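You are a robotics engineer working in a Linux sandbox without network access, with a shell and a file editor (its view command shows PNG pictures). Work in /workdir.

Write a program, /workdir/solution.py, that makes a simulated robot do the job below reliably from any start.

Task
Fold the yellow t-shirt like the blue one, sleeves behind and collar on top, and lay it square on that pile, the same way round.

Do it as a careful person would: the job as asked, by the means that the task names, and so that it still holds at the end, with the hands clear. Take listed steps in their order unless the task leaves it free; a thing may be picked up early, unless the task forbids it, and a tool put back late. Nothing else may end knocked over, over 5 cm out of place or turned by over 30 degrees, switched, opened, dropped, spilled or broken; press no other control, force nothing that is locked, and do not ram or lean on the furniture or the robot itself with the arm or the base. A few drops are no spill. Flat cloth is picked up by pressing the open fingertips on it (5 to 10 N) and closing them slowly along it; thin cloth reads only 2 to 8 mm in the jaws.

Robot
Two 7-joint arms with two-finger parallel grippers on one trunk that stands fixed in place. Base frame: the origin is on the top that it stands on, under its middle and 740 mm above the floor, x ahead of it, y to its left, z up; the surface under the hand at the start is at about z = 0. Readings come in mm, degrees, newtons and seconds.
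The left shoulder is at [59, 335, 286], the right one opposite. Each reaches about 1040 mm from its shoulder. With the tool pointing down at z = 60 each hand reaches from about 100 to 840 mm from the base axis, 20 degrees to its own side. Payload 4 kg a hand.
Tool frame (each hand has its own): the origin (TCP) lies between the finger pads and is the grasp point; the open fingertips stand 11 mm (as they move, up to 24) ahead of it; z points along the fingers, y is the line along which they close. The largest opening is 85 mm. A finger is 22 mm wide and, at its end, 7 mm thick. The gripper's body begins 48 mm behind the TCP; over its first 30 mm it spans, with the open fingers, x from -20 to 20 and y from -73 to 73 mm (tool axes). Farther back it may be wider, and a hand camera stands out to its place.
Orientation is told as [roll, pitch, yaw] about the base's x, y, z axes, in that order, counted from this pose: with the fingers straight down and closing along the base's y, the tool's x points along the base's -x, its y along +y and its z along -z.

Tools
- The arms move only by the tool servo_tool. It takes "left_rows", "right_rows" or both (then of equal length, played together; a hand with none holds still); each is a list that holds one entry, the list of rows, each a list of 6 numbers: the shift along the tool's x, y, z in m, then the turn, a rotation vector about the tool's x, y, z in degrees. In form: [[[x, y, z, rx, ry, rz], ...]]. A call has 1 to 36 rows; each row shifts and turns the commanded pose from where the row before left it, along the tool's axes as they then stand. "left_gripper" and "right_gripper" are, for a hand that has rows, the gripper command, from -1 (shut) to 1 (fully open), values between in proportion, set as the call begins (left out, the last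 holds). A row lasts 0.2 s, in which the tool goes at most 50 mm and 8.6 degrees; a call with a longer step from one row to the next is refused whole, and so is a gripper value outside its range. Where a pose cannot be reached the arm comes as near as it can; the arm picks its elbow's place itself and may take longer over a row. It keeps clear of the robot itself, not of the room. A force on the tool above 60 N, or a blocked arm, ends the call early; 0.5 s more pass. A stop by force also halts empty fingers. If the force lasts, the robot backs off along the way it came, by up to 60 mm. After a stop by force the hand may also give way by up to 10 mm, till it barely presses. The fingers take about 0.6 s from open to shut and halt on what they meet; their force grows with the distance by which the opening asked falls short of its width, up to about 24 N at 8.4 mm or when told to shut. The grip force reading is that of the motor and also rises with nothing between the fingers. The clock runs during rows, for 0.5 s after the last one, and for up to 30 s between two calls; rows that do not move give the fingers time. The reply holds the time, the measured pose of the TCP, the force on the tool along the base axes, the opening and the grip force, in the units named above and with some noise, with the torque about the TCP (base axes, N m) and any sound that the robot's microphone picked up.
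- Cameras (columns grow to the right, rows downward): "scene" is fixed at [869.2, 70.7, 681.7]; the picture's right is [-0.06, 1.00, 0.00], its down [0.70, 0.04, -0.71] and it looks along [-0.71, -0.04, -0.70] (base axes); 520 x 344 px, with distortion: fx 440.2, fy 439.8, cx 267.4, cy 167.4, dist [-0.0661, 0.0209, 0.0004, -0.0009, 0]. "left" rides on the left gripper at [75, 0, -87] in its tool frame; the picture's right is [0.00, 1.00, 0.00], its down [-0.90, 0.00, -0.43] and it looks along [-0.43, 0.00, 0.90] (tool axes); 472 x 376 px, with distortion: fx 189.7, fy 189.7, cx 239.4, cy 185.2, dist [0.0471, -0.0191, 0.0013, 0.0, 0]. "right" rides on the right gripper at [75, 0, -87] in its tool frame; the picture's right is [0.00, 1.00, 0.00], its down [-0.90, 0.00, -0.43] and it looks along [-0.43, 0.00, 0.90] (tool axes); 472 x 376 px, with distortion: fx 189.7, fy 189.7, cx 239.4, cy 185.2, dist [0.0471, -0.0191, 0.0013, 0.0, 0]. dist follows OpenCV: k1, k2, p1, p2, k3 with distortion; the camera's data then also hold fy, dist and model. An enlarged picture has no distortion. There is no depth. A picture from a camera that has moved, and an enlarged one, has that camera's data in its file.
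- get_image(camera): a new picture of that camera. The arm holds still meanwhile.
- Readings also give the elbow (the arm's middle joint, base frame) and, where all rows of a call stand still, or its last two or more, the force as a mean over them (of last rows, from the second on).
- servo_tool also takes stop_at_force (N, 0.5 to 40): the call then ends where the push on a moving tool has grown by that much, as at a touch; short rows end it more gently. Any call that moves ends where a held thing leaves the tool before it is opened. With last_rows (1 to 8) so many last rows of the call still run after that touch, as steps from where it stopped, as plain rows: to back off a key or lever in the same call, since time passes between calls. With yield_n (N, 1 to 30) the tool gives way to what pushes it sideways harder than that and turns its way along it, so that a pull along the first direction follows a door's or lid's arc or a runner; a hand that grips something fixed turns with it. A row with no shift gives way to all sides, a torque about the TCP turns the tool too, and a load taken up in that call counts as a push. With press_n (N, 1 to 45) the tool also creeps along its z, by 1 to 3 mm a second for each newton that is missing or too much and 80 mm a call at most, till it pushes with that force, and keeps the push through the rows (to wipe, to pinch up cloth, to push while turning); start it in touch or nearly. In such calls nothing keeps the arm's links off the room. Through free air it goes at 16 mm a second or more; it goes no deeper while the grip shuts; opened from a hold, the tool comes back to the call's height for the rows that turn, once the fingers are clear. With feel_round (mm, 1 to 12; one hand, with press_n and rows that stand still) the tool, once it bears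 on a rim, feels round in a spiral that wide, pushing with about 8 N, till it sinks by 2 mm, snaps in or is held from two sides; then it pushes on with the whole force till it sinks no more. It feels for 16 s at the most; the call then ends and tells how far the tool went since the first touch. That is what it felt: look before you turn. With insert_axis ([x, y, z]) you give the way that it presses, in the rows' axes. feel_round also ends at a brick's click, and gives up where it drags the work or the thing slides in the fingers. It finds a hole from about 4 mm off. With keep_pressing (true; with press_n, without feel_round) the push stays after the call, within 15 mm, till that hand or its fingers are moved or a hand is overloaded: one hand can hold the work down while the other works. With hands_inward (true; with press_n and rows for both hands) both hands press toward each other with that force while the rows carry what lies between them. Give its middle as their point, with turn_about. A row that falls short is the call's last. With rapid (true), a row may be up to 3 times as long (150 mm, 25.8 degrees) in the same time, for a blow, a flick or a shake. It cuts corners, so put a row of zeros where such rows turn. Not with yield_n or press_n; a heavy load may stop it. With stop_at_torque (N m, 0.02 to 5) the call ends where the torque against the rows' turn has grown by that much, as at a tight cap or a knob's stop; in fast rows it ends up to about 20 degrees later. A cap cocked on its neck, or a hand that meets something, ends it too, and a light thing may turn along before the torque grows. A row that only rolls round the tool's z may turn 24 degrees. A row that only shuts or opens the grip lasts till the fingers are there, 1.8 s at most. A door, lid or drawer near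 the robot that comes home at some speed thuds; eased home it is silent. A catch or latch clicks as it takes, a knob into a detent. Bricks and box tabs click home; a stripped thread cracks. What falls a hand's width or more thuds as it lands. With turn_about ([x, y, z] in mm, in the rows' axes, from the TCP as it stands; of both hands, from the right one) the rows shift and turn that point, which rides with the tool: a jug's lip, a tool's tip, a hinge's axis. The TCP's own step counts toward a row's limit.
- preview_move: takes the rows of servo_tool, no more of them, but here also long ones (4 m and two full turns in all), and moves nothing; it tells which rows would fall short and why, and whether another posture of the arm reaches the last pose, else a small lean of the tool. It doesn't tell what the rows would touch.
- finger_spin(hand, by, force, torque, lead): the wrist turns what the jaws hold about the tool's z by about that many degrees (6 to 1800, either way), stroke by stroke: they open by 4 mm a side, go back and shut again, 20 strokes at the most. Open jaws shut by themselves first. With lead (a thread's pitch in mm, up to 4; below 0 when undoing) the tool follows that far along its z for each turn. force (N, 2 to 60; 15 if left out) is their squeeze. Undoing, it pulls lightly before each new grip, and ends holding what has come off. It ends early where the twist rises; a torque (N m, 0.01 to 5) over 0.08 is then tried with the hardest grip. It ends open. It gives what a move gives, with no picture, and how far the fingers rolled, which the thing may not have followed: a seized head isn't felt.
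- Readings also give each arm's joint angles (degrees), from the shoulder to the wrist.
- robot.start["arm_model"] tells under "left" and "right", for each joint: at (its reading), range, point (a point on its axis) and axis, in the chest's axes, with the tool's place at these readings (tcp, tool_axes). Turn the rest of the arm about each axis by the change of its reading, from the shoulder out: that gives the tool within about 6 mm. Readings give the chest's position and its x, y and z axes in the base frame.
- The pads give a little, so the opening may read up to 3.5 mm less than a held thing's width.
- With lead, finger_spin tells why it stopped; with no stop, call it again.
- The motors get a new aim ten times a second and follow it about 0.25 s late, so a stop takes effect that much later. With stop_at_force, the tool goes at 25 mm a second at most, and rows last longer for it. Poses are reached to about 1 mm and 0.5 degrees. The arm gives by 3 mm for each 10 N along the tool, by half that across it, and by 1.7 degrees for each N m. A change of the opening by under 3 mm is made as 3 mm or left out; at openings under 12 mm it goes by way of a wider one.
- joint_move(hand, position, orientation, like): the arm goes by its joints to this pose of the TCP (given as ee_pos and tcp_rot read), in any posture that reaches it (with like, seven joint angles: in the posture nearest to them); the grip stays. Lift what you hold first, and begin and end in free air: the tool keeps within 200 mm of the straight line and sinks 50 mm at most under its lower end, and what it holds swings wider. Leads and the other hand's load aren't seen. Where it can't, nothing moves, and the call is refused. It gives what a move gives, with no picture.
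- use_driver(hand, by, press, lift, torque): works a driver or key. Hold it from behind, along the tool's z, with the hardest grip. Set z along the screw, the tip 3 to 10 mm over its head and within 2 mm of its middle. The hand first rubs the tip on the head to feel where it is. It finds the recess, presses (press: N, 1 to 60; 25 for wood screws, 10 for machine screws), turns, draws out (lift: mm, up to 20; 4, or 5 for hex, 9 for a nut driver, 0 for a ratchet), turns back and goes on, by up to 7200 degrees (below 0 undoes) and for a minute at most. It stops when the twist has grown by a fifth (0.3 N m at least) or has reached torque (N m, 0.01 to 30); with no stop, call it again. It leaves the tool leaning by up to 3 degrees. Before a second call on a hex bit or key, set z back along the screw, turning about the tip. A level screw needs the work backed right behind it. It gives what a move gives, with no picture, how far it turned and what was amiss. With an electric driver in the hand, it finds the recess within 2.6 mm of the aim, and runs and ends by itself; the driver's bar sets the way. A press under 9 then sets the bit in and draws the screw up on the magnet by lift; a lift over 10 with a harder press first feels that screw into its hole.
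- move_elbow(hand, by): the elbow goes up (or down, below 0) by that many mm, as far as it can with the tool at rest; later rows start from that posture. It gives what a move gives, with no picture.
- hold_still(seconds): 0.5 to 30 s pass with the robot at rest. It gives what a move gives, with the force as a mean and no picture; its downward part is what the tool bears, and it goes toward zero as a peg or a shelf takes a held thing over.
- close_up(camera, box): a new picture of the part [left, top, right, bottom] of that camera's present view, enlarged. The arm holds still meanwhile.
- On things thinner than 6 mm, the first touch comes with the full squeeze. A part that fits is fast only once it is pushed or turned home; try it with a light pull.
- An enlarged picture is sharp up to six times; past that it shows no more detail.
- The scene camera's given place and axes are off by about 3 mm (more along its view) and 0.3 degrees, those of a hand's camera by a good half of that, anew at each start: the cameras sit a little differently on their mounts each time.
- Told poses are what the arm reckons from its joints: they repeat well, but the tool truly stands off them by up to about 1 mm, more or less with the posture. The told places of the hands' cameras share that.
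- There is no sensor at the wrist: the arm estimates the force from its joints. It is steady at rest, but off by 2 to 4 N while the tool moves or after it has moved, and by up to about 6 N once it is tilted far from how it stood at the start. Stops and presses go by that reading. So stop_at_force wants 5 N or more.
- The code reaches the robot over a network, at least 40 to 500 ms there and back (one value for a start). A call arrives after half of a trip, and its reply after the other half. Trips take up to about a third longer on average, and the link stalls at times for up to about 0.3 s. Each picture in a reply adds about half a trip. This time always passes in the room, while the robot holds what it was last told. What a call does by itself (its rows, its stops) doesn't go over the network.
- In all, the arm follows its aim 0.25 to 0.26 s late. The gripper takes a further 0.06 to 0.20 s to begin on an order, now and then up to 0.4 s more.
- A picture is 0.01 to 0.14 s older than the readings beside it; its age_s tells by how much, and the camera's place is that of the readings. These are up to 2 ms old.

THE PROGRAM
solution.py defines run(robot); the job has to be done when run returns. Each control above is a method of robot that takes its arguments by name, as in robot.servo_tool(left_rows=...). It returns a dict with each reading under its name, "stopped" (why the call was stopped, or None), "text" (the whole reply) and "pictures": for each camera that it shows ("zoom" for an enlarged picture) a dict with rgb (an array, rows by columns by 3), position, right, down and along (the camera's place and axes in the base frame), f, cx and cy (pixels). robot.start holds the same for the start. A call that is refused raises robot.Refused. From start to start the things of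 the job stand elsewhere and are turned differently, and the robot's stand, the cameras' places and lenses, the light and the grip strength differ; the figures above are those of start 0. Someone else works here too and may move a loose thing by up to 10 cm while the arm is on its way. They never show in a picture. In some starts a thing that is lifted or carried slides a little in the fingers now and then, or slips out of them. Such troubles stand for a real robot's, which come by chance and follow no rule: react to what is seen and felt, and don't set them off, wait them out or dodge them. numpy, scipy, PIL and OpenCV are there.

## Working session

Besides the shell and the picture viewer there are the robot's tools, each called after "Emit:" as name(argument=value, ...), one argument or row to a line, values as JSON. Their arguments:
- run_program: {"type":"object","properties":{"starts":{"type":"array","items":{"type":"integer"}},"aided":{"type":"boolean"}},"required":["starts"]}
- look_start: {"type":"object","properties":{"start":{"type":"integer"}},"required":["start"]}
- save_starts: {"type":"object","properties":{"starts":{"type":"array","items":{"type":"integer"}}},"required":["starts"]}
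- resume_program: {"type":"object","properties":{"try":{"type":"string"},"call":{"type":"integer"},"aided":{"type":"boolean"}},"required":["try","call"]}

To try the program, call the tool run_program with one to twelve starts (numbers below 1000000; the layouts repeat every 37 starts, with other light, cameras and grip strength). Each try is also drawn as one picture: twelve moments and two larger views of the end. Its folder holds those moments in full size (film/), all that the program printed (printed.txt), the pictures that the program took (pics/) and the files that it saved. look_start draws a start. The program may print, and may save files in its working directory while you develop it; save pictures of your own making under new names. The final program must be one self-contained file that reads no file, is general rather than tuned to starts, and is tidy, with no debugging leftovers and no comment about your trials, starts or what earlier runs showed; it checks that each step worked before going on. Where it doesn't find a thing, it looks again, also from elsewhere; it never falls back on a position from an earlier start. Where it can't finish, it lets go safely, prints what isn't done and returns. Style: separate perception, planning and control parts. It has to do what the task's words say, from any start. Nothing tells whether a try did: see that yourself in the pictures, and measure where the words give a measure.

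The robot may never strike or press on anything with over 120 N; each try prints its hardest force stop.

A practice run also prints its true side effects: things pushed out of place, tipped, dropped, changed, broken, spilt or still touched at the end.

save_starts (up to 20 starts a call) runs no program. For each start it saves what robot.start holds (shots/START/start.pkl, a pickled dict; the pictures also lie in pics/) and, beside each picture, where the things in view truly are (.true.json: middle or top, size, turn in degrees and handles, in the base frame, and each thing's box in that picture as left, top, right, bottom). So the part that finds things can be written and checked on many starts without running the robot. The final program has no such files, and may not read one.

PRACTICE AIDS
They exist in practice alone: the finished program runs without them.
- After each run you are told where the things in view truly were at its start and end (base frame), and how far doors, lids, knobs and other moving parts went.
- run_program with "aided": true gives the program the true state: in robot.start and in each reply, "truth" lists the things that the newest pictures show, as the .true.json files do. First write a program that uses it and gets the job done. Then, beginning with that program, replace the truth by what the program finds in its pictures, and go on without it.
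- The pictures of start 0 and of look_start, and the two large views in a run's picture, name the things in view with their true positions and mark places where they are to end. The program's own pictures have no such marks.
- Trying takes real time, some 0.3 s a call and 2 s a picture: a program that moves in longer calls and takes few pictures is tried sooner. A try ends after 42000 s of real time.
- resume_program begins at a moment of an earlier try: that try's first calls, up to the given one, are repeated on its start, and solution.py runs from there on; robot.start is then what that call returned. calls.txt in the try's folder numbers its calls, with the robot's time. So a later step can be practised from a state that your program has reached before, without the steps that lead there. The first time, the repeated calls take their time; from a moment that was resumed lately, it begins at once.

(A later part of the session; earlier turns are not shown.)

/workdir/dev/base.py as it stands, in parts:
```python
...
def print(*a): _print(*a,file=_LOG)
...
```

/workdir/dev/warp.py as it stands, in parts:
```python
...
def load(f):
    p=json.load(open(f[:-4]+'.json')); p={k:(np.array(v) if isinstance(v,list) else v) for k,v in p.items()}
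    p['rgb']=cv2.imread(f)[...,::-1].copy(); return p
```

View /workdir/tmp/m.jpg

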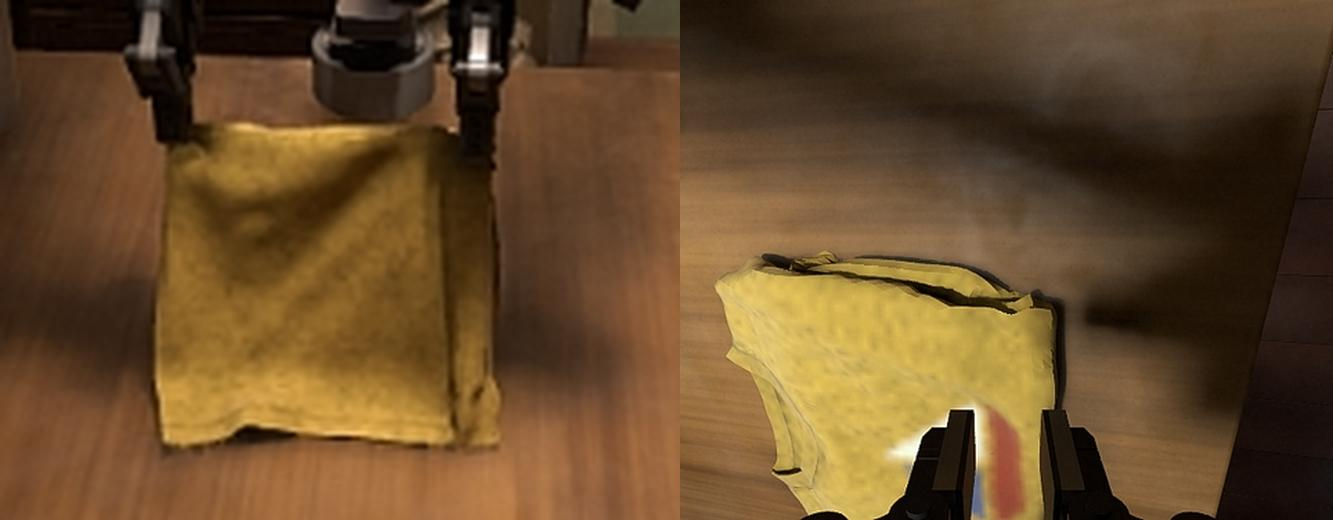

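```bash
cd /workdir; ls; cat dev/base.py
```

```text
dev
pics
runs
shots
solution.py
start0
tmp
import time, json, pickle
_LOG=open('log.txt','w',buffering=1)
_print=print
def print(*a): _print(*a,file=_LOG)
import numpy as np, cv2
from scipy.spatial.transform import Rotation as Rot
R0=np.diag([-1.,1.,-1.]); RD=np.diag([1.,-1.,-1.])
SH={'left':np.array([59.,335.]),'right':np.array([59.,-335.])}
HANDS=('left','right')
def rpy2R(r): return Rot.from_euler('xyz',r,degrees=True).as_matrix()@R0
def toR(q):
    return Rot.from_rotvec([q[5],-q[4],0],degrees=True).as_matrix()@Rot.from_euler('z',q[3],degrees=True).as_matrix()@RD
def toQ(h,p,R,j7):
    z=R[:,2]; a=np.degrees(np.arccos(np.clip(-z[2],-1,1))); n=np.hypot(z[0],z[1]); l=z[:2]/n*a if n>1e-6 else np.zeros(2)
    x=Rot.from_rotvec([l[1],-l[0],0],degrees=True).as_matrix().T@R[:,0]; psi=np.degrees(np.arctan2(x[1],x[0]))
    d=p[:2]-SH[h]; az=np.degrees(np.arctan2(d[1],d[0])); g=az+(-j7 if h=='left' else j7)
    psi+=360*round((g-psi)/360)
    return np.array([*p,psi,*l])
class Bot:
    def __init__(s,robot):
        s.r=robot; s.last=robot.start; s.n=0
        s.cmd={h:s.pose(h) for h in HANDS}
    def pose(s,h): return toQ(h,np.array(s.last[h+'_ee_pos'],float),rpy2R(s.last[h+'_tcp_rot']),s.last[h+'_joint angles'][6])
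    def call(s,name,**k):
        t=time.time(); o=getattr(s.r,name)(**k); s.n+=1
        if 'left_ee_pos' in o:
            s.last=o
            print('#',s.n,name,'%.1fs'%(time.time()-t),'clock',o.get('clock'),'rows',len(k.get('left_rows',k.get('right_rows',[[]]))[0]),'stop',o.get('stopped'),*[ f"{h[0]} {np.round(s.pose(h)).astype(int).tolist()} z{o[h+'_ee_pos'][2]} F{o[h+'_ft_force']} w{o[h+'_width']} g{o[h+'_grasp_force']}" for h in HANDS if h+'_rows' in k or name!='servo_tool'])
            ex=[l for l in o['text'].split('\n') if not l.startswith(('left_','right_','chest','clock','left joints','right joints'))]
            if ex: print('    TEXT',ex)
        else: print('#',s.n,name,'%.1fs'%(time.time()-t),k.get('camera'))
        return o
    def go(s,*ways,grip={},rapid=False,**k):
        """ways: dicts with left/right 6-vectors and step / n"""
        hs=[h for h in HANDS if any(h in w for w in ways)]; cur={h:s.cmd[h].copy() for h in hs}; P={h:[] for h in hs}
        for w in ways:
            T={h:np.array(w.get(h,cur[h]),float) for h in hs}; N=w.get('n',1)
            for h in hs:
                d=T[h]-cur[h]; N=max(N,int(np.ceil(np.linalg.norm(d[:3])/w.get('step',100 if rapid else 48))),int(np.ceil(np.linalg.norm(d[3:])/w.get('turn',20 if rapid else 7.5))))
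            for h in hs: P[h]+=[cur[h]+(T[h]-cur[h])*(i+1)/N for i in range(N)]
            cur=T
        if rapid: k['rapid']=True
        for a in range(0,len(P[hs[0]]),36):
            kw=dict(k)
            for h in hs:
                q=s.cmd[h]; rows=[]
                for t in P[h][a:a+36]:
                    R=toR(q); rows.append([float(v) for v in(*(R.T@(t[:3]-q[:3])/1000),*Rot.from_matrix(R.T@toR(t)).as_rotvec(degrees=True))]); q=t
                kw[h+'_rows']=[rows]
                if h in grip: kw[h+'_gripper']=float(np.clip(grip[h]/42.5-1,-1,1))
            o=s.call('servo_tool',**kw)
            for h in hs:
                s.cmd[h]=P[h][a:a+36][-1]
                if o['stopped'] or 'press_n' in k or np.linalg.norm(s.cmd[h][:3]-s.pose(h)[:3])>10: s.cmd[h]=s.pose(h)
            if o['stopped']: break
        return o
    def at(s,h,**k):
        q=s.cmd[h].copy()
        for n,v in k.items():
            if n[0]=='d': q[['x','y','z','psi','lx','ly'].index(n[1:])]+=v
            else: q[['x','y','z','psi','lx','ly'].index(n)]=v
        return q
    def both(s,**k):
        o={n:k.pop(n) for n in('step','n','turn') if n in k}
        return dict({h:s.at(h,**k) for h in HANDS},**o)
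    def pic(s,c):
        o=s.call('get_image',camera=c); p=o['pictures'][c]; p['truth']=o.get('truth'); return p
    def zoom(s,c,box):
        return s.call('close_up',camera=c,box=[int(v) for v in box])['pictures']['zoom']
def thing(truth,n): return next((t for t in truth or [] if n in t['name']),None)
def Y(b,src=None):
    t=thing((src or b.last).get('truth'),'yellow'); print('   Y',t and {k:t[k] for k in t if k not in('name','corners','box')}); return t
def G(w): return {'left':w,'right':w}
def key(robot): return round(float(robot.start['pictures']['scene']['position'][0]))
def project(p,X):
    d=X-np.asarray(p['position']); z=d@np.asarray(p['along']); zz=np.where(z>1,z,1)
    x=d@np.asarray(p['right'])/zz; y=d@np.asarray(p['down'])/zz
    r2=x*x+y*y
    if 'dist' in p:
        k1,k2,p1,p2,k3=p['dist']; g=1+k1*r2+k2*r2*r2+k3*r2**3
        x,y=x*g+2*p1*x*y+p2*(r2+2*x*x),y*g+p1*(r2+2*y*y)+2*p2*x*y
    u=x*p['f']+p['cx']; v=y*p.get('fy',p['f'])+p['cy']
    bad=(z<=1)|(r2>2.8)
    return np.where(bad,-99,u),np.where(bad,-99,v)
def outline(p,z=4):
    xs=np.arange(50,900,1.5); ys=np.arange(-450,600,1.5)
    X=np.stack([*np.meshgrid(xs,ys,indexing='ij'),np.full((len(xs),len(ys)),z)],-1).astype(float)
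    u,v=project(p,X); im=cv2.remap(p['rgb'],u.astype('f4'),v.astype('f4'),cv2.INTER_LINEAR).astype('f4')
    im=cv2.GaussianBlur(im,(0,0),1.0); r,g,b=im[...,0],im[...,1],im[...,2]
    m=((g-b)>0.6*(r-b))&((r-b)>0.4*r)&(r>50)
    m=cv2.morphologyEx(m.astype('u1'),cv2.MORPH_OPEN,np.ones((3,3)))
    c=max(cv2.findContours(m,cv2.RETR_EXTERNAL,cv2.CHAIN_APPROX_NONE)[0],key=cv2.contourArea)[:,0,::-1]
    return c*1.5+[50,-450]
def unit(v): v=np.array(v,float); return v/np.linalg.norm(v)
def ang(v): return np.degrees(np.arctan2(v[1],v[0]))
def near(a,ref,per=360): return a+per*round((ref-a)/per)
def Q(h,p,H,psi,lean=(0,0)):
    """fingertip at p, H; adds the lean needed for reach"""
    lean=np.array(lean,float)
    for _ in range(40):
        z=toR([0,0,0,psi,*lean])[:,2]; w=np.array([*p,H])-z*334-[*SH[h],286]; r=np.linalg.norm(w)
        if r>715: lean+=unit(w[:2])
        elif r<275: lean-=unit(w[:2])
        else: break
    return np.array([*(np.array([*p,H])-z*24),psi,*lean])
```

```bash
cd /workdir; cat dev/e4.py; echo ------; cat dev/e5.py; cat dev/warp.py; cat dev/views.py; cat dev/mont.py; cat dev/lg.sh; ls runs
```

```text
def pinch(b,T,w=34,f=7):
    """T: hand -> (p,H,psi,lean)"""
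    b.go({h:Q(h,t[0],t[1]+110,*t[2:]) for h,t in T.items()},{h:Q(h,t[0],t[1]+35,*t[2:]) for h,t in T.items()},dict({h:Q(h,t[0],t[1]+1.5,*t[2:]) for h,t in T.items()},step=15),rapid=True,grip=G(w))
    b.go({h:b.cmd[h] for h in T},grip=G(0),press_n=f)
def look(b,c=(450,-30),name='',w=30):
    up={h:b.cmd[h].copy() for h in HANDS}
    for h in HANDS: up[h][:3]-=toR(up[h])[:,2]*60
    b.go(b.both(n=2),up,{h:up[h]+[0,0,60,0,0,0] for h in HANDS},dict(left=[c[0],c[1]+40,400,90,0,0],right=[400,-400,300,-45,0,0]),rapid=True,grip=G(w))
    p=b.pic('left'); t=Y(b,p); z=b.zoom('left',[95,20,385,251]); pickle.dump(z,open(f'v_{name}.pkl','wb'))
    return t,outline(z)
def run(robot):
    b=Bot(robot)
    V={1251:('C1',34,20,'two'),683:('C1',50,20,'one'),912:('C1',34,40,'two'),810:('C1',50,40,'one'),40:('C1',34,0,'one'),
       921:('C2',34,20,'two'),807:('C2',50,20,'one'),778:('C2',34,40,'one'),944:('C2',50,40,'two'),882:('C2',34,0,'two')}[key(robot)]
    mode,w,rl,fin=V; _print(V)
    blue=thing(robot.start['truth'],'blue') or dict(centre=[540,350,31],yaw=64)
    b.go(dict(left=[422,180,200,90,0,-8],right=[488,-100,200,-90,0,8]),rapid=True,grip=G(34))
    pinch(b,dict(left=([422,131],2,90,(0,-8)),right=([488,-57],1,-90,(0,8))))
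    b.go(b.both(dz=100),dict(left=[420,215,420,90,0,-20],right=[420,-215,420,-90,0,20],step=80),
         dict(left=[620,160,380,90,0,-15],right=[620,-310,380,-90,0,15],step=60),dict(left=[600,160,310,90,0,-15],right=[600,-310,310,-90,0,15],step=60),
         dict(left=[340,160,35,90,0,-10],right=[340,-310,35,-90,-5,5],step=48),rapid=True)
    t,_=look(b,name='a')
    c=np.array(sorted(t['own_corners'][:2],key=lambda p:-p[1]))[:,:2]
    d=unit(c[0]-c[1]); psi=ang(d); n=np.array([-d[1],d[0]]); n*=np.sign(n@(t['centre'][:2]-c[0]))
    pinch(b,dict(left=(c[0]-d*14+n*8,0,psi,(0,0)),right=(c[1]+d*14+n*8,0,psi-180,(0,0))))
    P=lambda x,H,**k:dict(left=Q('left',[x,112],H,90),right=Q('right',[x,-172],H,-90),**k)
    b.go(b.both(dz=100,dx=-30),P(400,465,step=70),P(245,455,step=60),P(265,410,step=40),P(500,215,step=48),P(680,8,step=48),rapid=True)
    t,o=look(b,name='b')
    c=np.array(sorted(t['own_corners'][:2],key=lambda p:-p[1]))[:,:2]
    v=unit(c.mean(0)-t['neck'][:2]); u=np.array([-v[1],v[0]])
    O=c.mean(0); ov=(o-O)@v; ou=(o-O)@u; mid=(ov<-40)&(ov>-220); O=O+u*(ou[mid].max()+ou[mid].min())/2
    ou=(o-O)@u; O=O+v*ov.min(); ov=(o-O)@v
    print('frame',O,v,ov.max(),ou[mid].max())
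    a=92
    def crease(sg):
        k=abs(ou-sg*a)<3; v0,v1=ov[k].min()+10,ov[k].max()-10
        hn,hf=('left','right') if sg>0 else('right','left'); psi=ang(v)
        def W(s,H,l=0,Hh=None,**k):
            return dict({hn:Q(hn,O+u*sg*(a+s)+v*(v0-(3 if H>5 else 0)),H,psi,-u*sg*l),hf:Q(hf,O+u*sg*(a+s)+v*(v1+(3 if H>5 else 0)),H if Hh is None else Hh,psi,-u*sg*l)},**k)
        b.go(W(0,200),rapid=True,grip=G(w))
        pinch(b,{hn:(O+u*sg*a+v*v0,0,psi,(0,0)),hf:(O+u*sg*a+v*v1,0,psi,(0,0))},w)
        return W
    e=6+rl*0.15
    if mode=='C1':
        W=crease(1)
        b.go(W(-25,70),W(-95,165,step=35),W(-100,165,n=2)); b.pic('scene')
        b.go(W(-75,80,rl/2,step=25),W(-30,35,rl,step=25),W(10,e,rl,step=20)); Y(b)
        look(b,name='c1',w=20)
        W=crease(-1)
        b.go(W(-20,60),W(-80,125,Hh=100,step=30),W(-85,125,Hh=100,n=2)); b.pic('scene')
        b.go(W(-65,70,rl/2,step=25),W(-30,35,rl,step=25),W(3,e,rl,step=20)); Y(b)
    else:
        W=crease(1); B=-2*a
        b.go(W(-25,80),W(B+60,300),W(B+110,350,step=30),W(B+110,350,n=2)); b.pic('scene')
        b.go(W(B+50,262,step=25),W(B-25,200,step=25),W(B+20,185,step=25),W(B+95,130,rl/2,step=25),W(B+140,60,rl,step=25),W(0,e,rl,step=20)); Y(b)
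    t,o=look(b,name='c2',w=20); b.pic('scene')
    (cx,cy),(w1,w2),an=cv2.minAreaRect(o.astype('f4')); d=np.array([np.cos(np.radians(an)),np.sin(np.radians(an))])
    if w1<w2: d=np.array([-d[1],d[0]])
    v=d*np.sign(d@v); u=np.array([-v[1],v[0]]); O=np.array([cx,cy]); O=O+v*((o-O)@v).min(); ov=(o-O)@v; ou=(o-O)@u
    k=abs(ov-229)<6; ul,ur=ou[k].max()-12,ou[k].min()+12; print('strip',w1,w2,ul,ur)
    psi=ang(u)
    pinch(b,dict(left=(O+v*229+u*ul,1,psi,(0,0)),right=(O+v*229+u*ur,1,psi-180,(0,0))),w)
    hw=(ul-ur)/2+1
    yaw=np.radians(blue['yaw']); pv=np.array([np.sin(yaw),-np.cos(yaw)]); PO=np.array(blue['centre'][:2])-pv*114
    def W(O,v,s,H,l=0,hands=HANDS,**k):
        u=np.array([-v[1],v[0]])
        if len(hands)==1: return dict(left=Q('left',O+v*s,H,ang(u),-v*l),**k)
        return dict(left=Q('left',O+v*s+u*hw,H,ang(u),-v*l),right=Q('right',O+v*s-u*hw,H,ang(u)-180,-v*l),**k)
    O1=O+u*(ul+ur)/2
    def lay(O,v,z,hands=HANDS):
        return [W(O,v,0,z+250,0,hands,step=40),W(O,v,0,z+245,0,hands,n=2),W(O,v,40,z+205,0,hands,step=25),W(O,v,135,z+125,rl/2,hands,step=25),W(O,v,195,z+50,rl,hands,step=25),W(O,v,225,z+e+4,rl,hands,step=15)]
    b.go(W(O1,v,229,100,step=35),W(O1,v,229,290,step=45)); b.pic('scene')
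    if fin=='two':
        b.go(*lay(PO,pv,42))
    else:
        b.go(*lay(O1+v*60,v,0))
        t,o=look(b,name='d',w=20); ov=(o-O1)@v; ou=(o-O1)@u; um=(ou.max()+ou.min())/2; ve=ov[abs(ou-um)<10].max()
        pinch(b,dict(left=(O1+u*um+v*(ve-(w/2-8)),1,ang(u),(0,0))),w)
        O2=O1+u*um
        b.go(W(O2,v,ve-40,100,0,['left'],step=35),W(O2,v,ve-180,290,0,['left'],step=45)); b.pic('scene')
        b.go(*lay(PO,pv,42,['left']))
    look(b,c=(520,330),name='e',w=20); b.pic('scene')
------
def pinch(b,T,w=34,f=7):
    """T: hand -> (p,H,psi,lean)"""
    b.go({h:Q(h,t[0],t[1]+110,*t[2:]) for h,t in T.items()},{h:Q(h,t[0],t[1]+35,*t[2:]) for h,t in T.items()},dict({h:Q(h,t[0],t[1]+1.5,*t[2:]) for h,t in T.items()},step=15),rapid=True,grip=G(w))
    b.go({h:b.cmd[h] for h in T},grip=G(0),press_n=f)
def look(b,c=(450,-30),name='',w=30):
    up={h:b.cmd[h].copy() for h in HANDS}
    for h in HANDS: up[h][:3]-=toR(up[h])[:,2]*60
    b.go(b.both(n=2),up,{h:up[h]+[0,0,60,0,0,0] for h in HANDS},dict(left=[c[0],c[1]+40,400,90,0,0],right=[400,-400,300,-45,0,0]),rapid=True,grip=G(w))
    p=b.pic('left'); t=Y(b,p); z=b.zoom('left',[95,20,385,251]); pickle.dump(z,open(f'v_{name}.pkl','wb'))
    return t,outline(z)

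def run(robot):
    b=Bot(robot); fin='two'
    z=b.zoom('left',[95,20,385,251]); o=outline(z)
    v=unit([1,-0.03]); u=np.array([-v[1],v[0]]); O=o.mean(0); O=O+v*((o-O)@v).min(); ov=(o-O)@v; ou=(o-O)@u
    k=abs(ov-227)<6; ul,ur=ou[k].max()-12,ou[k].min()+12; print('strip',O,ul,ur,ov.max())
    psi=ang(u); O=O+u*(ul+ur)/2; hw=(ul-ur)/2
    def W(O,v,s,H,l=0,hands=HANDS,**k):
        u=np.array([-v[1],v[0]])
        if len(hands)==1: return dict(left=Q('left',O+v*s,H,ang(u),-v*l),**k)
        return dict(left=Q('left',O+v*s+u*hw,H,ang(u),-v*l),right=Q('right',O+v*s-u*hw,H,ang(u)-180,-v*l),**k)
    b.go(W(O,v,227,200),rapid=True,grip=G(34))
    b.go(W(O,v,227,30),W(O,v,227,1.5,step=15))
    b.go(*[W(O,v,227,H) for H in(1,0.5,1,1.5,2)],grip=G(0))
    b.go(*[W(O,v,s,H,step=35) for s,H in[(215,50),(150,120),(80,165)]]); Y(b); b.pic('scene')
    b.go(*[W(O,v,s,H,l,step=30) for s,H,l in[(130,160,0),(200,125,0),(270,75,5),(330,35,15),(365,12,20)]]); Y(b)
    t,o=look(b,name='d',w=20); b.pic('scene')
    ov=(o-O)@v; ou=(o-O)@u; O=O+v*ov.min(); ov=(o-O)@v; k=(ov>60)&(ov<190); O=O+u*(np.median(ou[k&(ou>0)])+np.median(ou[k&(ou<0)]))/2
    L=ov.max(); hw=np.median(ou[k&(ou>0)])/2-np.median(ou[k&(ou<0)])/2-16; print('pack',O,L,hw)
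    g=32
    b.go(W(O,v,g,200),rapid=True,grip=G(50))
    b.go(W(O,v,g,40),W(O,v,g,4,step=15))
    b.go(W(O,v,g,4),grip=G(0),press_n=8)
    b.go(W(O,v,g+15,60,step=30),W(O,v,g+120,200,step=40),W(O,v,g+150,280,step=40)); Y(b); b.pic('scene')
    yaw=np.radians(64); pv=np.array([np.sin(yaw),-np.cos(yaw)]); PO=np.array([540,350])-pv*114; z=42
    b.go(*[W(PO,pv,s,z+H,l,step=st) for s,H,l,st in[(235,225,0,45),(235,200,0,20),(200,165,0,25),(120,105,-5,25),(60,45,-5,25),(g,8,0,15)]]); Y(b); b.pic('scene')
    b.go(W(PO,pv,g,z+5),W(PO,pv,g,z+4),W(PO,pv,g,z+4.5),W(PO,pv,g,z+4),W(PO,pv,g,z+60),W(PO,pv,g,z+160),grip=G(50))
    b.go(dict(right=[450,-100,300,-60,0,0]),rapid=True)
    look(b,c=(520,330),name='e',w=50); b.pic('scene')
import numpy as np, cv2, pickle, json
def project(p,X):
    d=X-np.asarray(p['position']); z=d@np.asarray(p['along']); zz=np.where(z>1,z,1)
    x=d@np.asarray(p['right'])/zz; y=d@np.asarray(p['down'])/zz
    r2=x*x+y*y
    if 'dist' in p:
        k1,k2,p1,p2,k3=p['dist']; g=1+k1*r2+k2*r2*r2+k3*r2**3
        x,y=x*g+2*p1*x*y+p2*(r2+2*x*x),y*g+p1*(r2+2*y*y)+2*p2*x*y
    u=x*p['f']+p['cx']; v=y*p.get('fy',p['f'])+p['cy']
    bad=(z<=1)|(r2>2.8)
    return np.where(bad,-99,u),np.where(bad,-99,v)
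def top(p,x0,x1,y0,y1,res,z=0):
    xs=np.arange(x0,x1,res); ys=np.arange(y0,y1,res)
    X=np.stack([*np.meshgrid(xs,ys,indexing='ij'),np.full((len(xs),len(ys)),z)],-1).astype(float)
    u,v=project(p,X); h,w=p['rgb'].shape[:2]
    return cv2.remap(p['rgb'],u.astype('f4'),v.astype('f4'),cv2.INTER_LINEAR),(u>=0)&(v>=0)&(u<w-1)&(v<h-1),u,v
def load(f):
    p=json.load(open(f[:-4]+'.json')); p={k:(np.array(v) if isinstance(v,list) else v) for k,v in p.items()}
    p['rgb']=cv2.imread(f)[...,::-1].copy(); return p
import sys,pickle,os; sys.path.insert(0,'dev')
from warp import *
def row(d,names,S=310):
    o=[]
    for n in names:
        f=f'{d}/v_{n}.pkl'; im=np.zeros((S,S,3),'u1')
        if os.path.exists(f):
            p=pickle.load(open(f,'rb'))
            im=(top(p,370,710,180,520,340/S,50) if n[0]=='e' else top(p,210,750,-300,240,540/S,4))[0][:S,:S].copy()
        cv2.putText(im,d.split('_')[-1][5:]+' '+n,(2,14),0,.5,(255,255,255)); o.append(im)
    return np.hstack(o)
cv2.imwrite('tmp/m.jpg',np.vstack([row(d,sys.argv[1].split(',')) for d in sys.argv[2:]])[...,::-1])
import sys,glob
from PIL import Image, ImageDraw
def mont(files,out,cols=3,scale=1.0):
    ims=[Image.open(f).convert('RGB') for f in files]
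    w=int(max(i.width for i in ims)*scale); h=int(max(i.height for i in ims)*scale)
    rows=(len(ims)+cols-1)//cols
    W=Image.new('RGB',(w*cols,h*rows))
    for k,(i,f) in enumerate(zip(ims,files)):
        i=i.resize((int(i.width*scale),int(i.height*scale)),Image.LANCZOS)
        d=ImageDraw.Draw(i); p=f.split('/'); lab=(p[1] if len(p)>2 else '')+' '+p[-1][:-4]
        d.rectangle([0,0,6*len(lab)+4,12],fill=(0,0,0)); d.text((2,0),lab,fill=(255,255,255))
        W.paste(i,(w*(k%cols),h*(k//cols)))
    W.save(out,quality=88)
if __name__=='__main__':
    mont(sys.argv[4:],sys.argv[1],int(sys.argv[2]),float(sys.argv[3]))
#!/bin/bash
grep -v 'get_image\|close_up' $1/log.txt | sed "s/servo_tool //;s/stop None //;s/'//g;s/\.0\b//g;s/, /,/g" | cut -c1-${2:-200}
002_start1
004_start0
005_start0
007_start111
007_start222
007_start37
008_start111
008_start148
008_start185
008_start222
008_start259
008_start296
008_start333
008_start37
008_start370
008_start74
009_start37
```

View /workdir/start0/pics/000_scene.png

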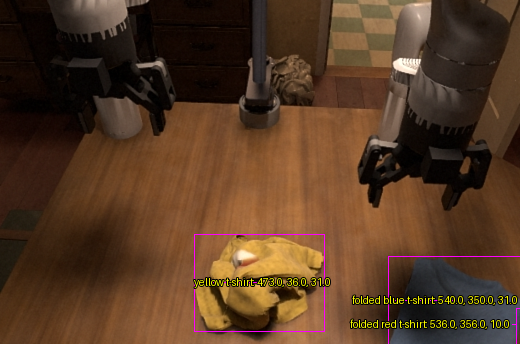

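```bash
cd /workdir; ls runs/008_start37 runs/008_start37/film runs/008_start37/pics; cat runs/008_start37/calls.txt | cut -c1-150; python3 -c "
import json;print(json.dumps(json.load(open('shots/0/pics/000_scene.true.json')))[:2500])"; ls shots/0 shots/0/pics
```

```text
runs/008_start37:
calls.txt
film
film.png
log.txt
pics
printed.txt
solution.py
v_a.pkl
v_b.pkl
v_c1.pkl
v_c2.pkl
v_e.pkl

runs/008_start37/film:
00_0s.png
01_14s.png
02_21s.png
03_36s.png
04_47s.png
05_61s.png
06_67s.png
07_73s.png
08_83s.png
09_93s.png
10_99s.png
11_100s.png

runs/008_start37/pics:
000_left.json
000_left.png
000_right.json
000_right.png
000_scene.json
000_scene.png
008_left.json
008_left.png
009_zoom.json
009_zoom.png
016_left.json
016_left.png
017_zoom.json
017_zoom.png
024_scene.json
024_scene.png
028_left.json
028_left.png
029_zoom.json
029_zoom.png
036_scene.json
036_scene.png
040_left.json
040_left.png
041_zoom.json
041_zoom.png
042_scene.json
042_scene.png
047_scene.json
047_scene.png
052_left.json
052_left.png
053_zoom.json
053_zoom.png
054_scene.json
054_scene.png
1 4.6 s servo_tool
2 7.4 s servo_tool
3 8.7 s servo_tool
4 13.8 s servo_tool
5 17.3 s servo_tool
6 17.5 s get_image
7 17.9 s close_up
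8 20.6 s servo_tool
9 21.9 s servo_tool
10 28.5 s servo_tool
11 32.1 s servo_tool
12 32.3 s get_image
13 32.6 s close_up
14 36.0 s servo_tool
15 37.9 s servo_tool
16 43.6 s servo_tool
17 46.6 s servo_tool
18 46.8 s get_image
19 49.8 s servo_tool
20 55.7 s servo_tool
21 55.9 s get_image
22 56.2 s close_up
23 59.4 s servo_tool
24 61.4 s servo_tool
25 63.7 s servo_tool
26 66.5 s servo_tool
27 66.8 s get_image
28 69.6 s servo_tool
29 73.4 s servo_tool
30 73.6 s get_image
31 74.0 s close_up
32 74.5 s get_image
33 77.4 s servo_tool
34 83.2 s servo_tool
35 85.6 s servo_tool
36 85.8 s get_image
37 93.0 s servo_tool
38 98.9 s servo_tool
39 99.2 s get_image
40 99.5 s close_up
41 99.8 s get_image
{"time_s": 0.0, "things": [{"name": "yellow t-shirt", "centre": [473.0, 36.0, 31.0], "corners": [[537.0, -59.0, 7.0], [563.0, 46.0, 74.0], [408.0, 147.0, 2.0], [382.0, -21.0, 11.0]], "top_z": 104.0, "own_corners": [[505.0, 40.0, 2.0], [478.0, 53.0, 1.0], [419.0, 128.0, 1.0], [476.0, -69.0, 2.0]], "lies_open": 0.21, "neck": [427.0, 11.0, 2.0], "box": [194, 234, 324, 331]}, {"name": "folded blue t-shirt", "centre": [540.0, 350.0, 31.0], "size": [189.0, 229.0, 21.0], "yaw": 64.0, "tilt": 0, "foot_top_z": [21.0, 42.0], "box": [388, 256, 523, 349]}, {"name": "folded red t-shirt", "centre": [536.0, 356.0, 10.0], "size": [189.0, 229.0, 21.0], "yaw": 61.0, "tilt": 0, "foot_top_z": [-2.0, 22.0], "box": [516, 308, 523, 345]}]}
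shots/0:
pics
start.pkl

shots/0/pics:
000_left.json
000_left.png
000_left.true.json
000_right.json
000_right.png
000_right.true.json
000_scene.json
000_scene.png
000_scene.true.json
```

View /workdir/runs/008_start37/film.png

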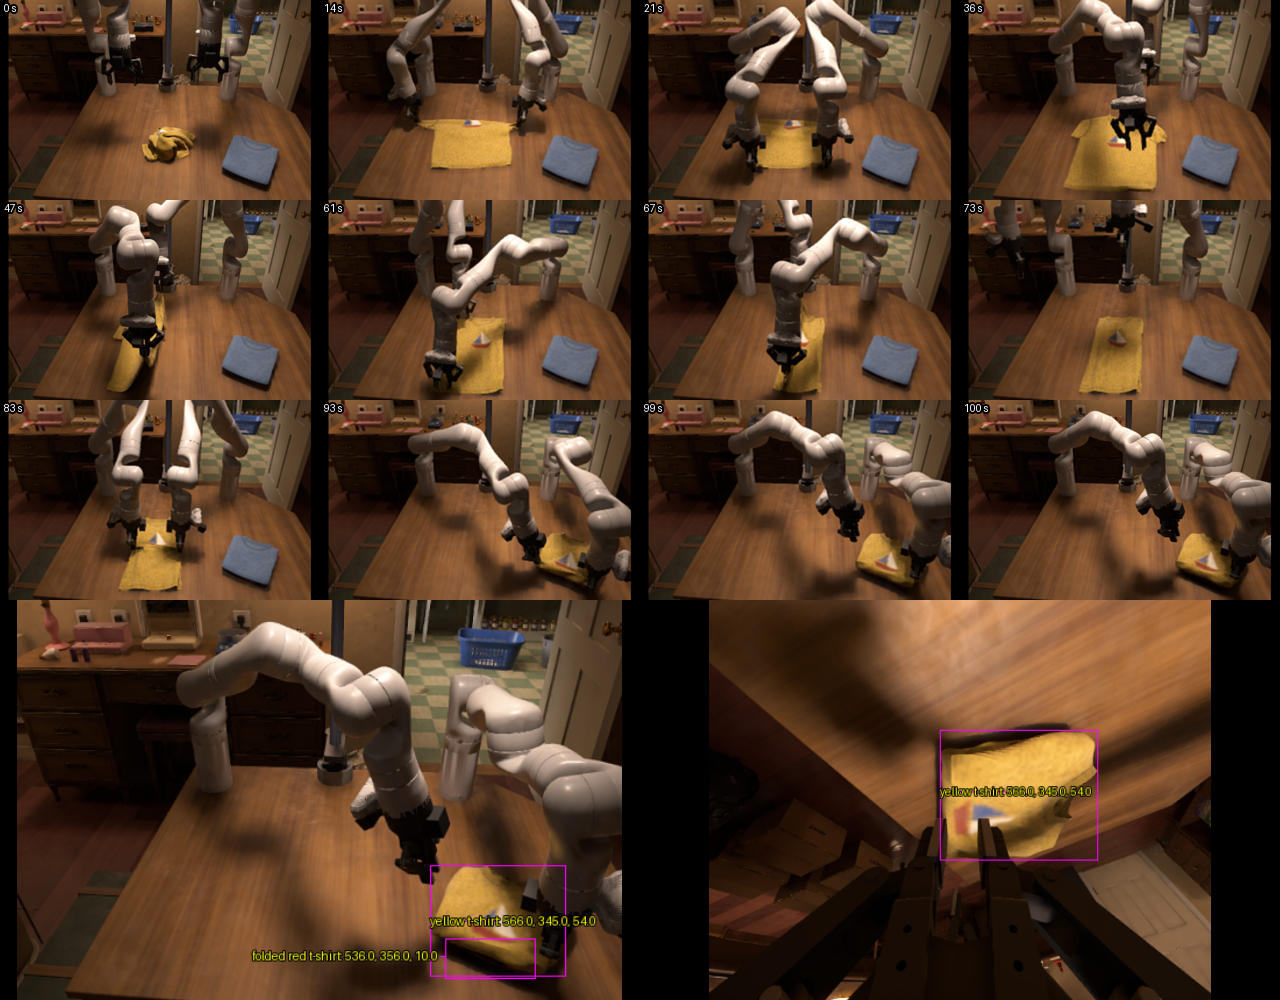

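```bash
cd /workdir; python3 dev/views.py a,b,c1,c2,e runs/008_start37 runs/008_start74 runs/008_start111 runs/008_start148; dev/lg.sh runs/008_start37 260
```

```text
# 1 4.0s clock 4.6 rows 14 l [422,179,200,90,0,-8] z199.8 F[-1.2,-0.5,0.1] w34.5 g0.1 r [488,-100,200,-90,0,8] z200.1 F[-1.5,0.1,-0.8] w34.5 g0
# 2 25.4s clock 7.4 rows 5 l [422,135,27,90,0,-8] z27 F[0.7,0.4,-0.2] w34.5 g0.1 r [488,-61,26,-90,0,8] z26.5 F[-1.7,0.6,0.4] w34.5 g0
# 3 54.0s clock 8.7 rows 1 l [422,134,26,90,0,-8] z26.4 F[-2.2,1.9,6.9] w5.5 g30.5 r [489,-60,26,-90,0,8] z26.2 F[-1.6,-0.4,7.6] w3.2 g30.7
# 4 169.8s clock 13.8 rows 20 l [338,161,32,90,0,-10] z31.7 F[-0.2,-2.9,0.7] w5.5 g30.7 r [338,-309,31,-90,-5,5] z31.1 F[-0.2,2.1,-0.7] w3.2 g30.3
# 5 48.9s clock 17.3 rows 8 l [450,9,396,90,0,0] z396 F[0.4,-0.5,-0.4] w30.4 g0.1 r [400,-400,296,-45,0,0] z296.2 F[-0.2,0.6,-0.6] w30.4 g0.1
   Y {centre: [412,-50,8],top_z: 28,own_corners: [[611,-178,2],[571,116,2],[348,152,4],[333,-302,1]],lies_open: 0.65,neck: [434,-72,2]}
# 8 13.4s clock 20.6 rows 8 l [565,101,25,98,0,0] z25.2 F[0.3,0.7,5.3] w34.8 g0.8 r [601,-165,24,-82,0,0] z24.1 F[-0.3,1.4,5.2] w34.5 g0.4
# 9 31.2s clock 21.9 rows 1 l [565,100,26,98,0,0] z26 F[-0.6,-0.9,7.4] w3.2 g30.7 r [600,-165,25,-82,0,0] z24.9 F[-1.9,0.5,7.5] w2.9 g31
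# 10 130.3s clock 28.5 rows 26 l [679,113,27,90,0,0] z27.3 F[0.4,-0.4,0.8] w3.2 g30.3 r [680,-172,27,-90,0,0] z27 F[-1.3,2.4,-0.9] w2.9 g30.5
# 11 30.6s clock 32.1 rows 8 l [450,10,395,90,0,0] z394.8 F[0.5,0.7,-1.1] w30.4 g0 r [401,-398,297,-45,0,0] z297.1 F[-1.4,-0.5,-0.7] w29.6 g0.1
   Y {centre: [477,-19,4],top_z: 28,own_corners: [[694,-185,2],[694,122,4],[395,186,1],[387,-159,1]],lies_open: 0.92,neck: [279,-18,4]}
frame [267.88998904  -9.40033699] [ 0.99947132 -0.03251292] 438.61015948521134 163.93828247369527
# 14 2.4s clock 36 rows 6 l [307,81,220,-2,0,0] z220 F[-1.3,0.6,-0.3] w34.5 g0.1 r [685,64,218,-2,12,7] z217.9 F[-0.3,1.3,0] w33.6 g0
# 15 13.1s clock 37.9 rows 5 l [310,82,25,-2,0,0] z25 F[-1.2,-0.1,10.7] w34.8 g1.3 r [686,67,26,-2,5,3] z25.6 F[2.6,-1.4,6] w33.6 g0.7
# 16 76.5s clock 43.6 rows 1 l [310,81,26,-2,0,0] z26.2 F[0.8,-0.6,7.3] w3.2 g30.8 r [686,68,26,-2,5,3] z26.2 F[-0.4,-2.2,6.8] w5.2 g3.2
# 17 36.9s clock 46.6 rows 8 l [304,-18,186,-2,0,0] z185.6 F[-0.6,1.1,-0.8] w3.2 g30.5 r [685,-31,181,-2,2,1] z180.9 F[-0.3,-0.7,-2] w3.2 g31.3
# 19 33.5s clock 49.8 rows 10 l [308,101,30,-2,-1,-20] z30 F[-0.4,-2.1,-0.5] w3.2 g30.5 r [683,83,30,-2,15,-8] z29.8 F[-0.4,-2.3,5.6] w3.2 g30.7
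   Y {centre: [481,-21,6],top_z: 29,own_corners: [[709,-156,2],[698,60,2],[357,24,1],[399,-152,1]],lies_open: 0.74,neck: [284,-6,3]}
# 20 30.9s clock 55.7 rows 10 l [451,10,395,90,0,0] z395.3 F[-1.3,0.9,1.3] w20 g0 r [398,-397,297,-45,0,0] z297.4 F[1,1.1,-1.3] w20 g0.1
   Y {centre: [481,-22,6],top_z: 28,own_corners: [[709,-156,2],[698,57,2],[357,24,1],[399,-152,1]],lies_open: 0.74,neck: [284,-6,3]}
# 23 2.0s clock 59.4 rows 5 l [688,-113,218,-2,15,-10] z217.7 F[-1.8,0.3,-1.7] w33.9 g0 r [288,-99,220,-2,-1,0] z220.5 F[-2.9,1,-1.6] w33.9 g0.1
# 24 5.8s clock 61.4 rows 5 l [689,-114,27,-2,9,-6] z27.4 F[0,-0.1,7.4] w34.5 g0.6 r [290,-100,24,-2,-1,0] z24.2 F[-1.2,0.6,7.4] w34.5 g0.8
# 25 24.1s clock 63.7 rows 1 l [689,-113,27,-2,9,-6] z27.1 F[-0.8,-0.2,6.2] w2 g30.7 r [291,-99,25,-2,0,0] z25.3 F[-0.9,0.9,8.4] w1.7 g30.7
# 26 24.0s clock 66.5 rows 7 l [695,-28,118,-2,6,-3] z117.5 F[0.4,0.3,-0.3] w2 g30.9 r [291,-18,145,-2,0,0] z145.1 F[-1.6,0.6,-0.9] w1.7 g31.5
# 28 30.3s clock 69.6 rows 9 l [687,-120,27,-2,18,4] z27.3 F[-0.5,2,4.9] w2 g30.8 r [289,-114,28,-2,-3,18] z27.7 F[-0.3,1.2,1.2] w1.7 g30.2
   Y {centre: [479,-14,9],top_z: 30,own_corners: [[712,-84,7],[696,52,2],[357,22,1],[389,-91,1]],lies_open: 0.6,neck: [280,-25,2]}
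# 29 32.3s clock 73.4 rows 9 l [451,10,396,90,0,0] z395.9 F[-0.3,0.3,0.1] w20 g0.1 r [400,-402,296,-45,0,0] z296.5 F[-2,0,-0.3] w19.7 g0.1
   Y {centre: [479,-13,8],top_z: 30,own_corners: [[710,-82,8],[696,52,2],[357,22,1],[389,-90,1]],lies_open: 0.59,neck: [281,-23,3]}
strip 220.14669799804688 452.4992980957031 92.05983509621753 -92.54147808204553
# 33 21.5s clock 77.4 rows 8 l [498,79,27,89,0,0] z26.6 F[-2,0.5,8.2] w34.5 g1 r [494,-109,24,-90,0,0] z24.4 F[-0.5,2.1,6.6] w33.9 g0.5
# 34 196.8s clock 83.2 rows 1 l [499,78,28,89,0,0] z28.1 F[1.6,-0.2,6.8] w6.7 g4.6 r [494,-109,25,-91,0,0] z25.4 F[-3.2,0.8,7.2] w5.2 g3.7
# 35 107.4s clock 85.6 rows 8 l [497,78,310,89,0,0] z310.5 F[-0.7,-0.3,-1.2] w4.1 g30.2 r [494,-109,311,-90,0,0] z310.6 F[-2.4,-1.4,-1.7] w3.2 g30.8
# 37 254.4s clock 93 rows 30 l [686,382,74,64,-15,9] z73.6 F[-1.2,1.5,1.7] w4.1 g30.9 r [599,208,73,-116,-3,20] z73.2 F[-3,0.7,-0.8] w3.2 g30.8
# 38 82.4s clock 98.9 rows 11 l [704,373,140,63,-14,9] z139.6 F[0.9,0.5,-0.3] w20 g0 r [602,187,189,-116,-3,20] z189 F[-1.5,-0.4,-2.1] w20.3 g0.1
    TEXT [left hand out of reach,approached as far as the arm can: row 4 (row 4: joint 4,6 at its end (1 is at the shoulder); short by 49 mm and 1 degrees)]
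   Y {centre: [566,345,54],top_z: 74,own_corners: [[449,311,50],[538,454,42],[525,404,48],[497,307,46]],lies_open: 0.33,neck: [456,388,44]}
```

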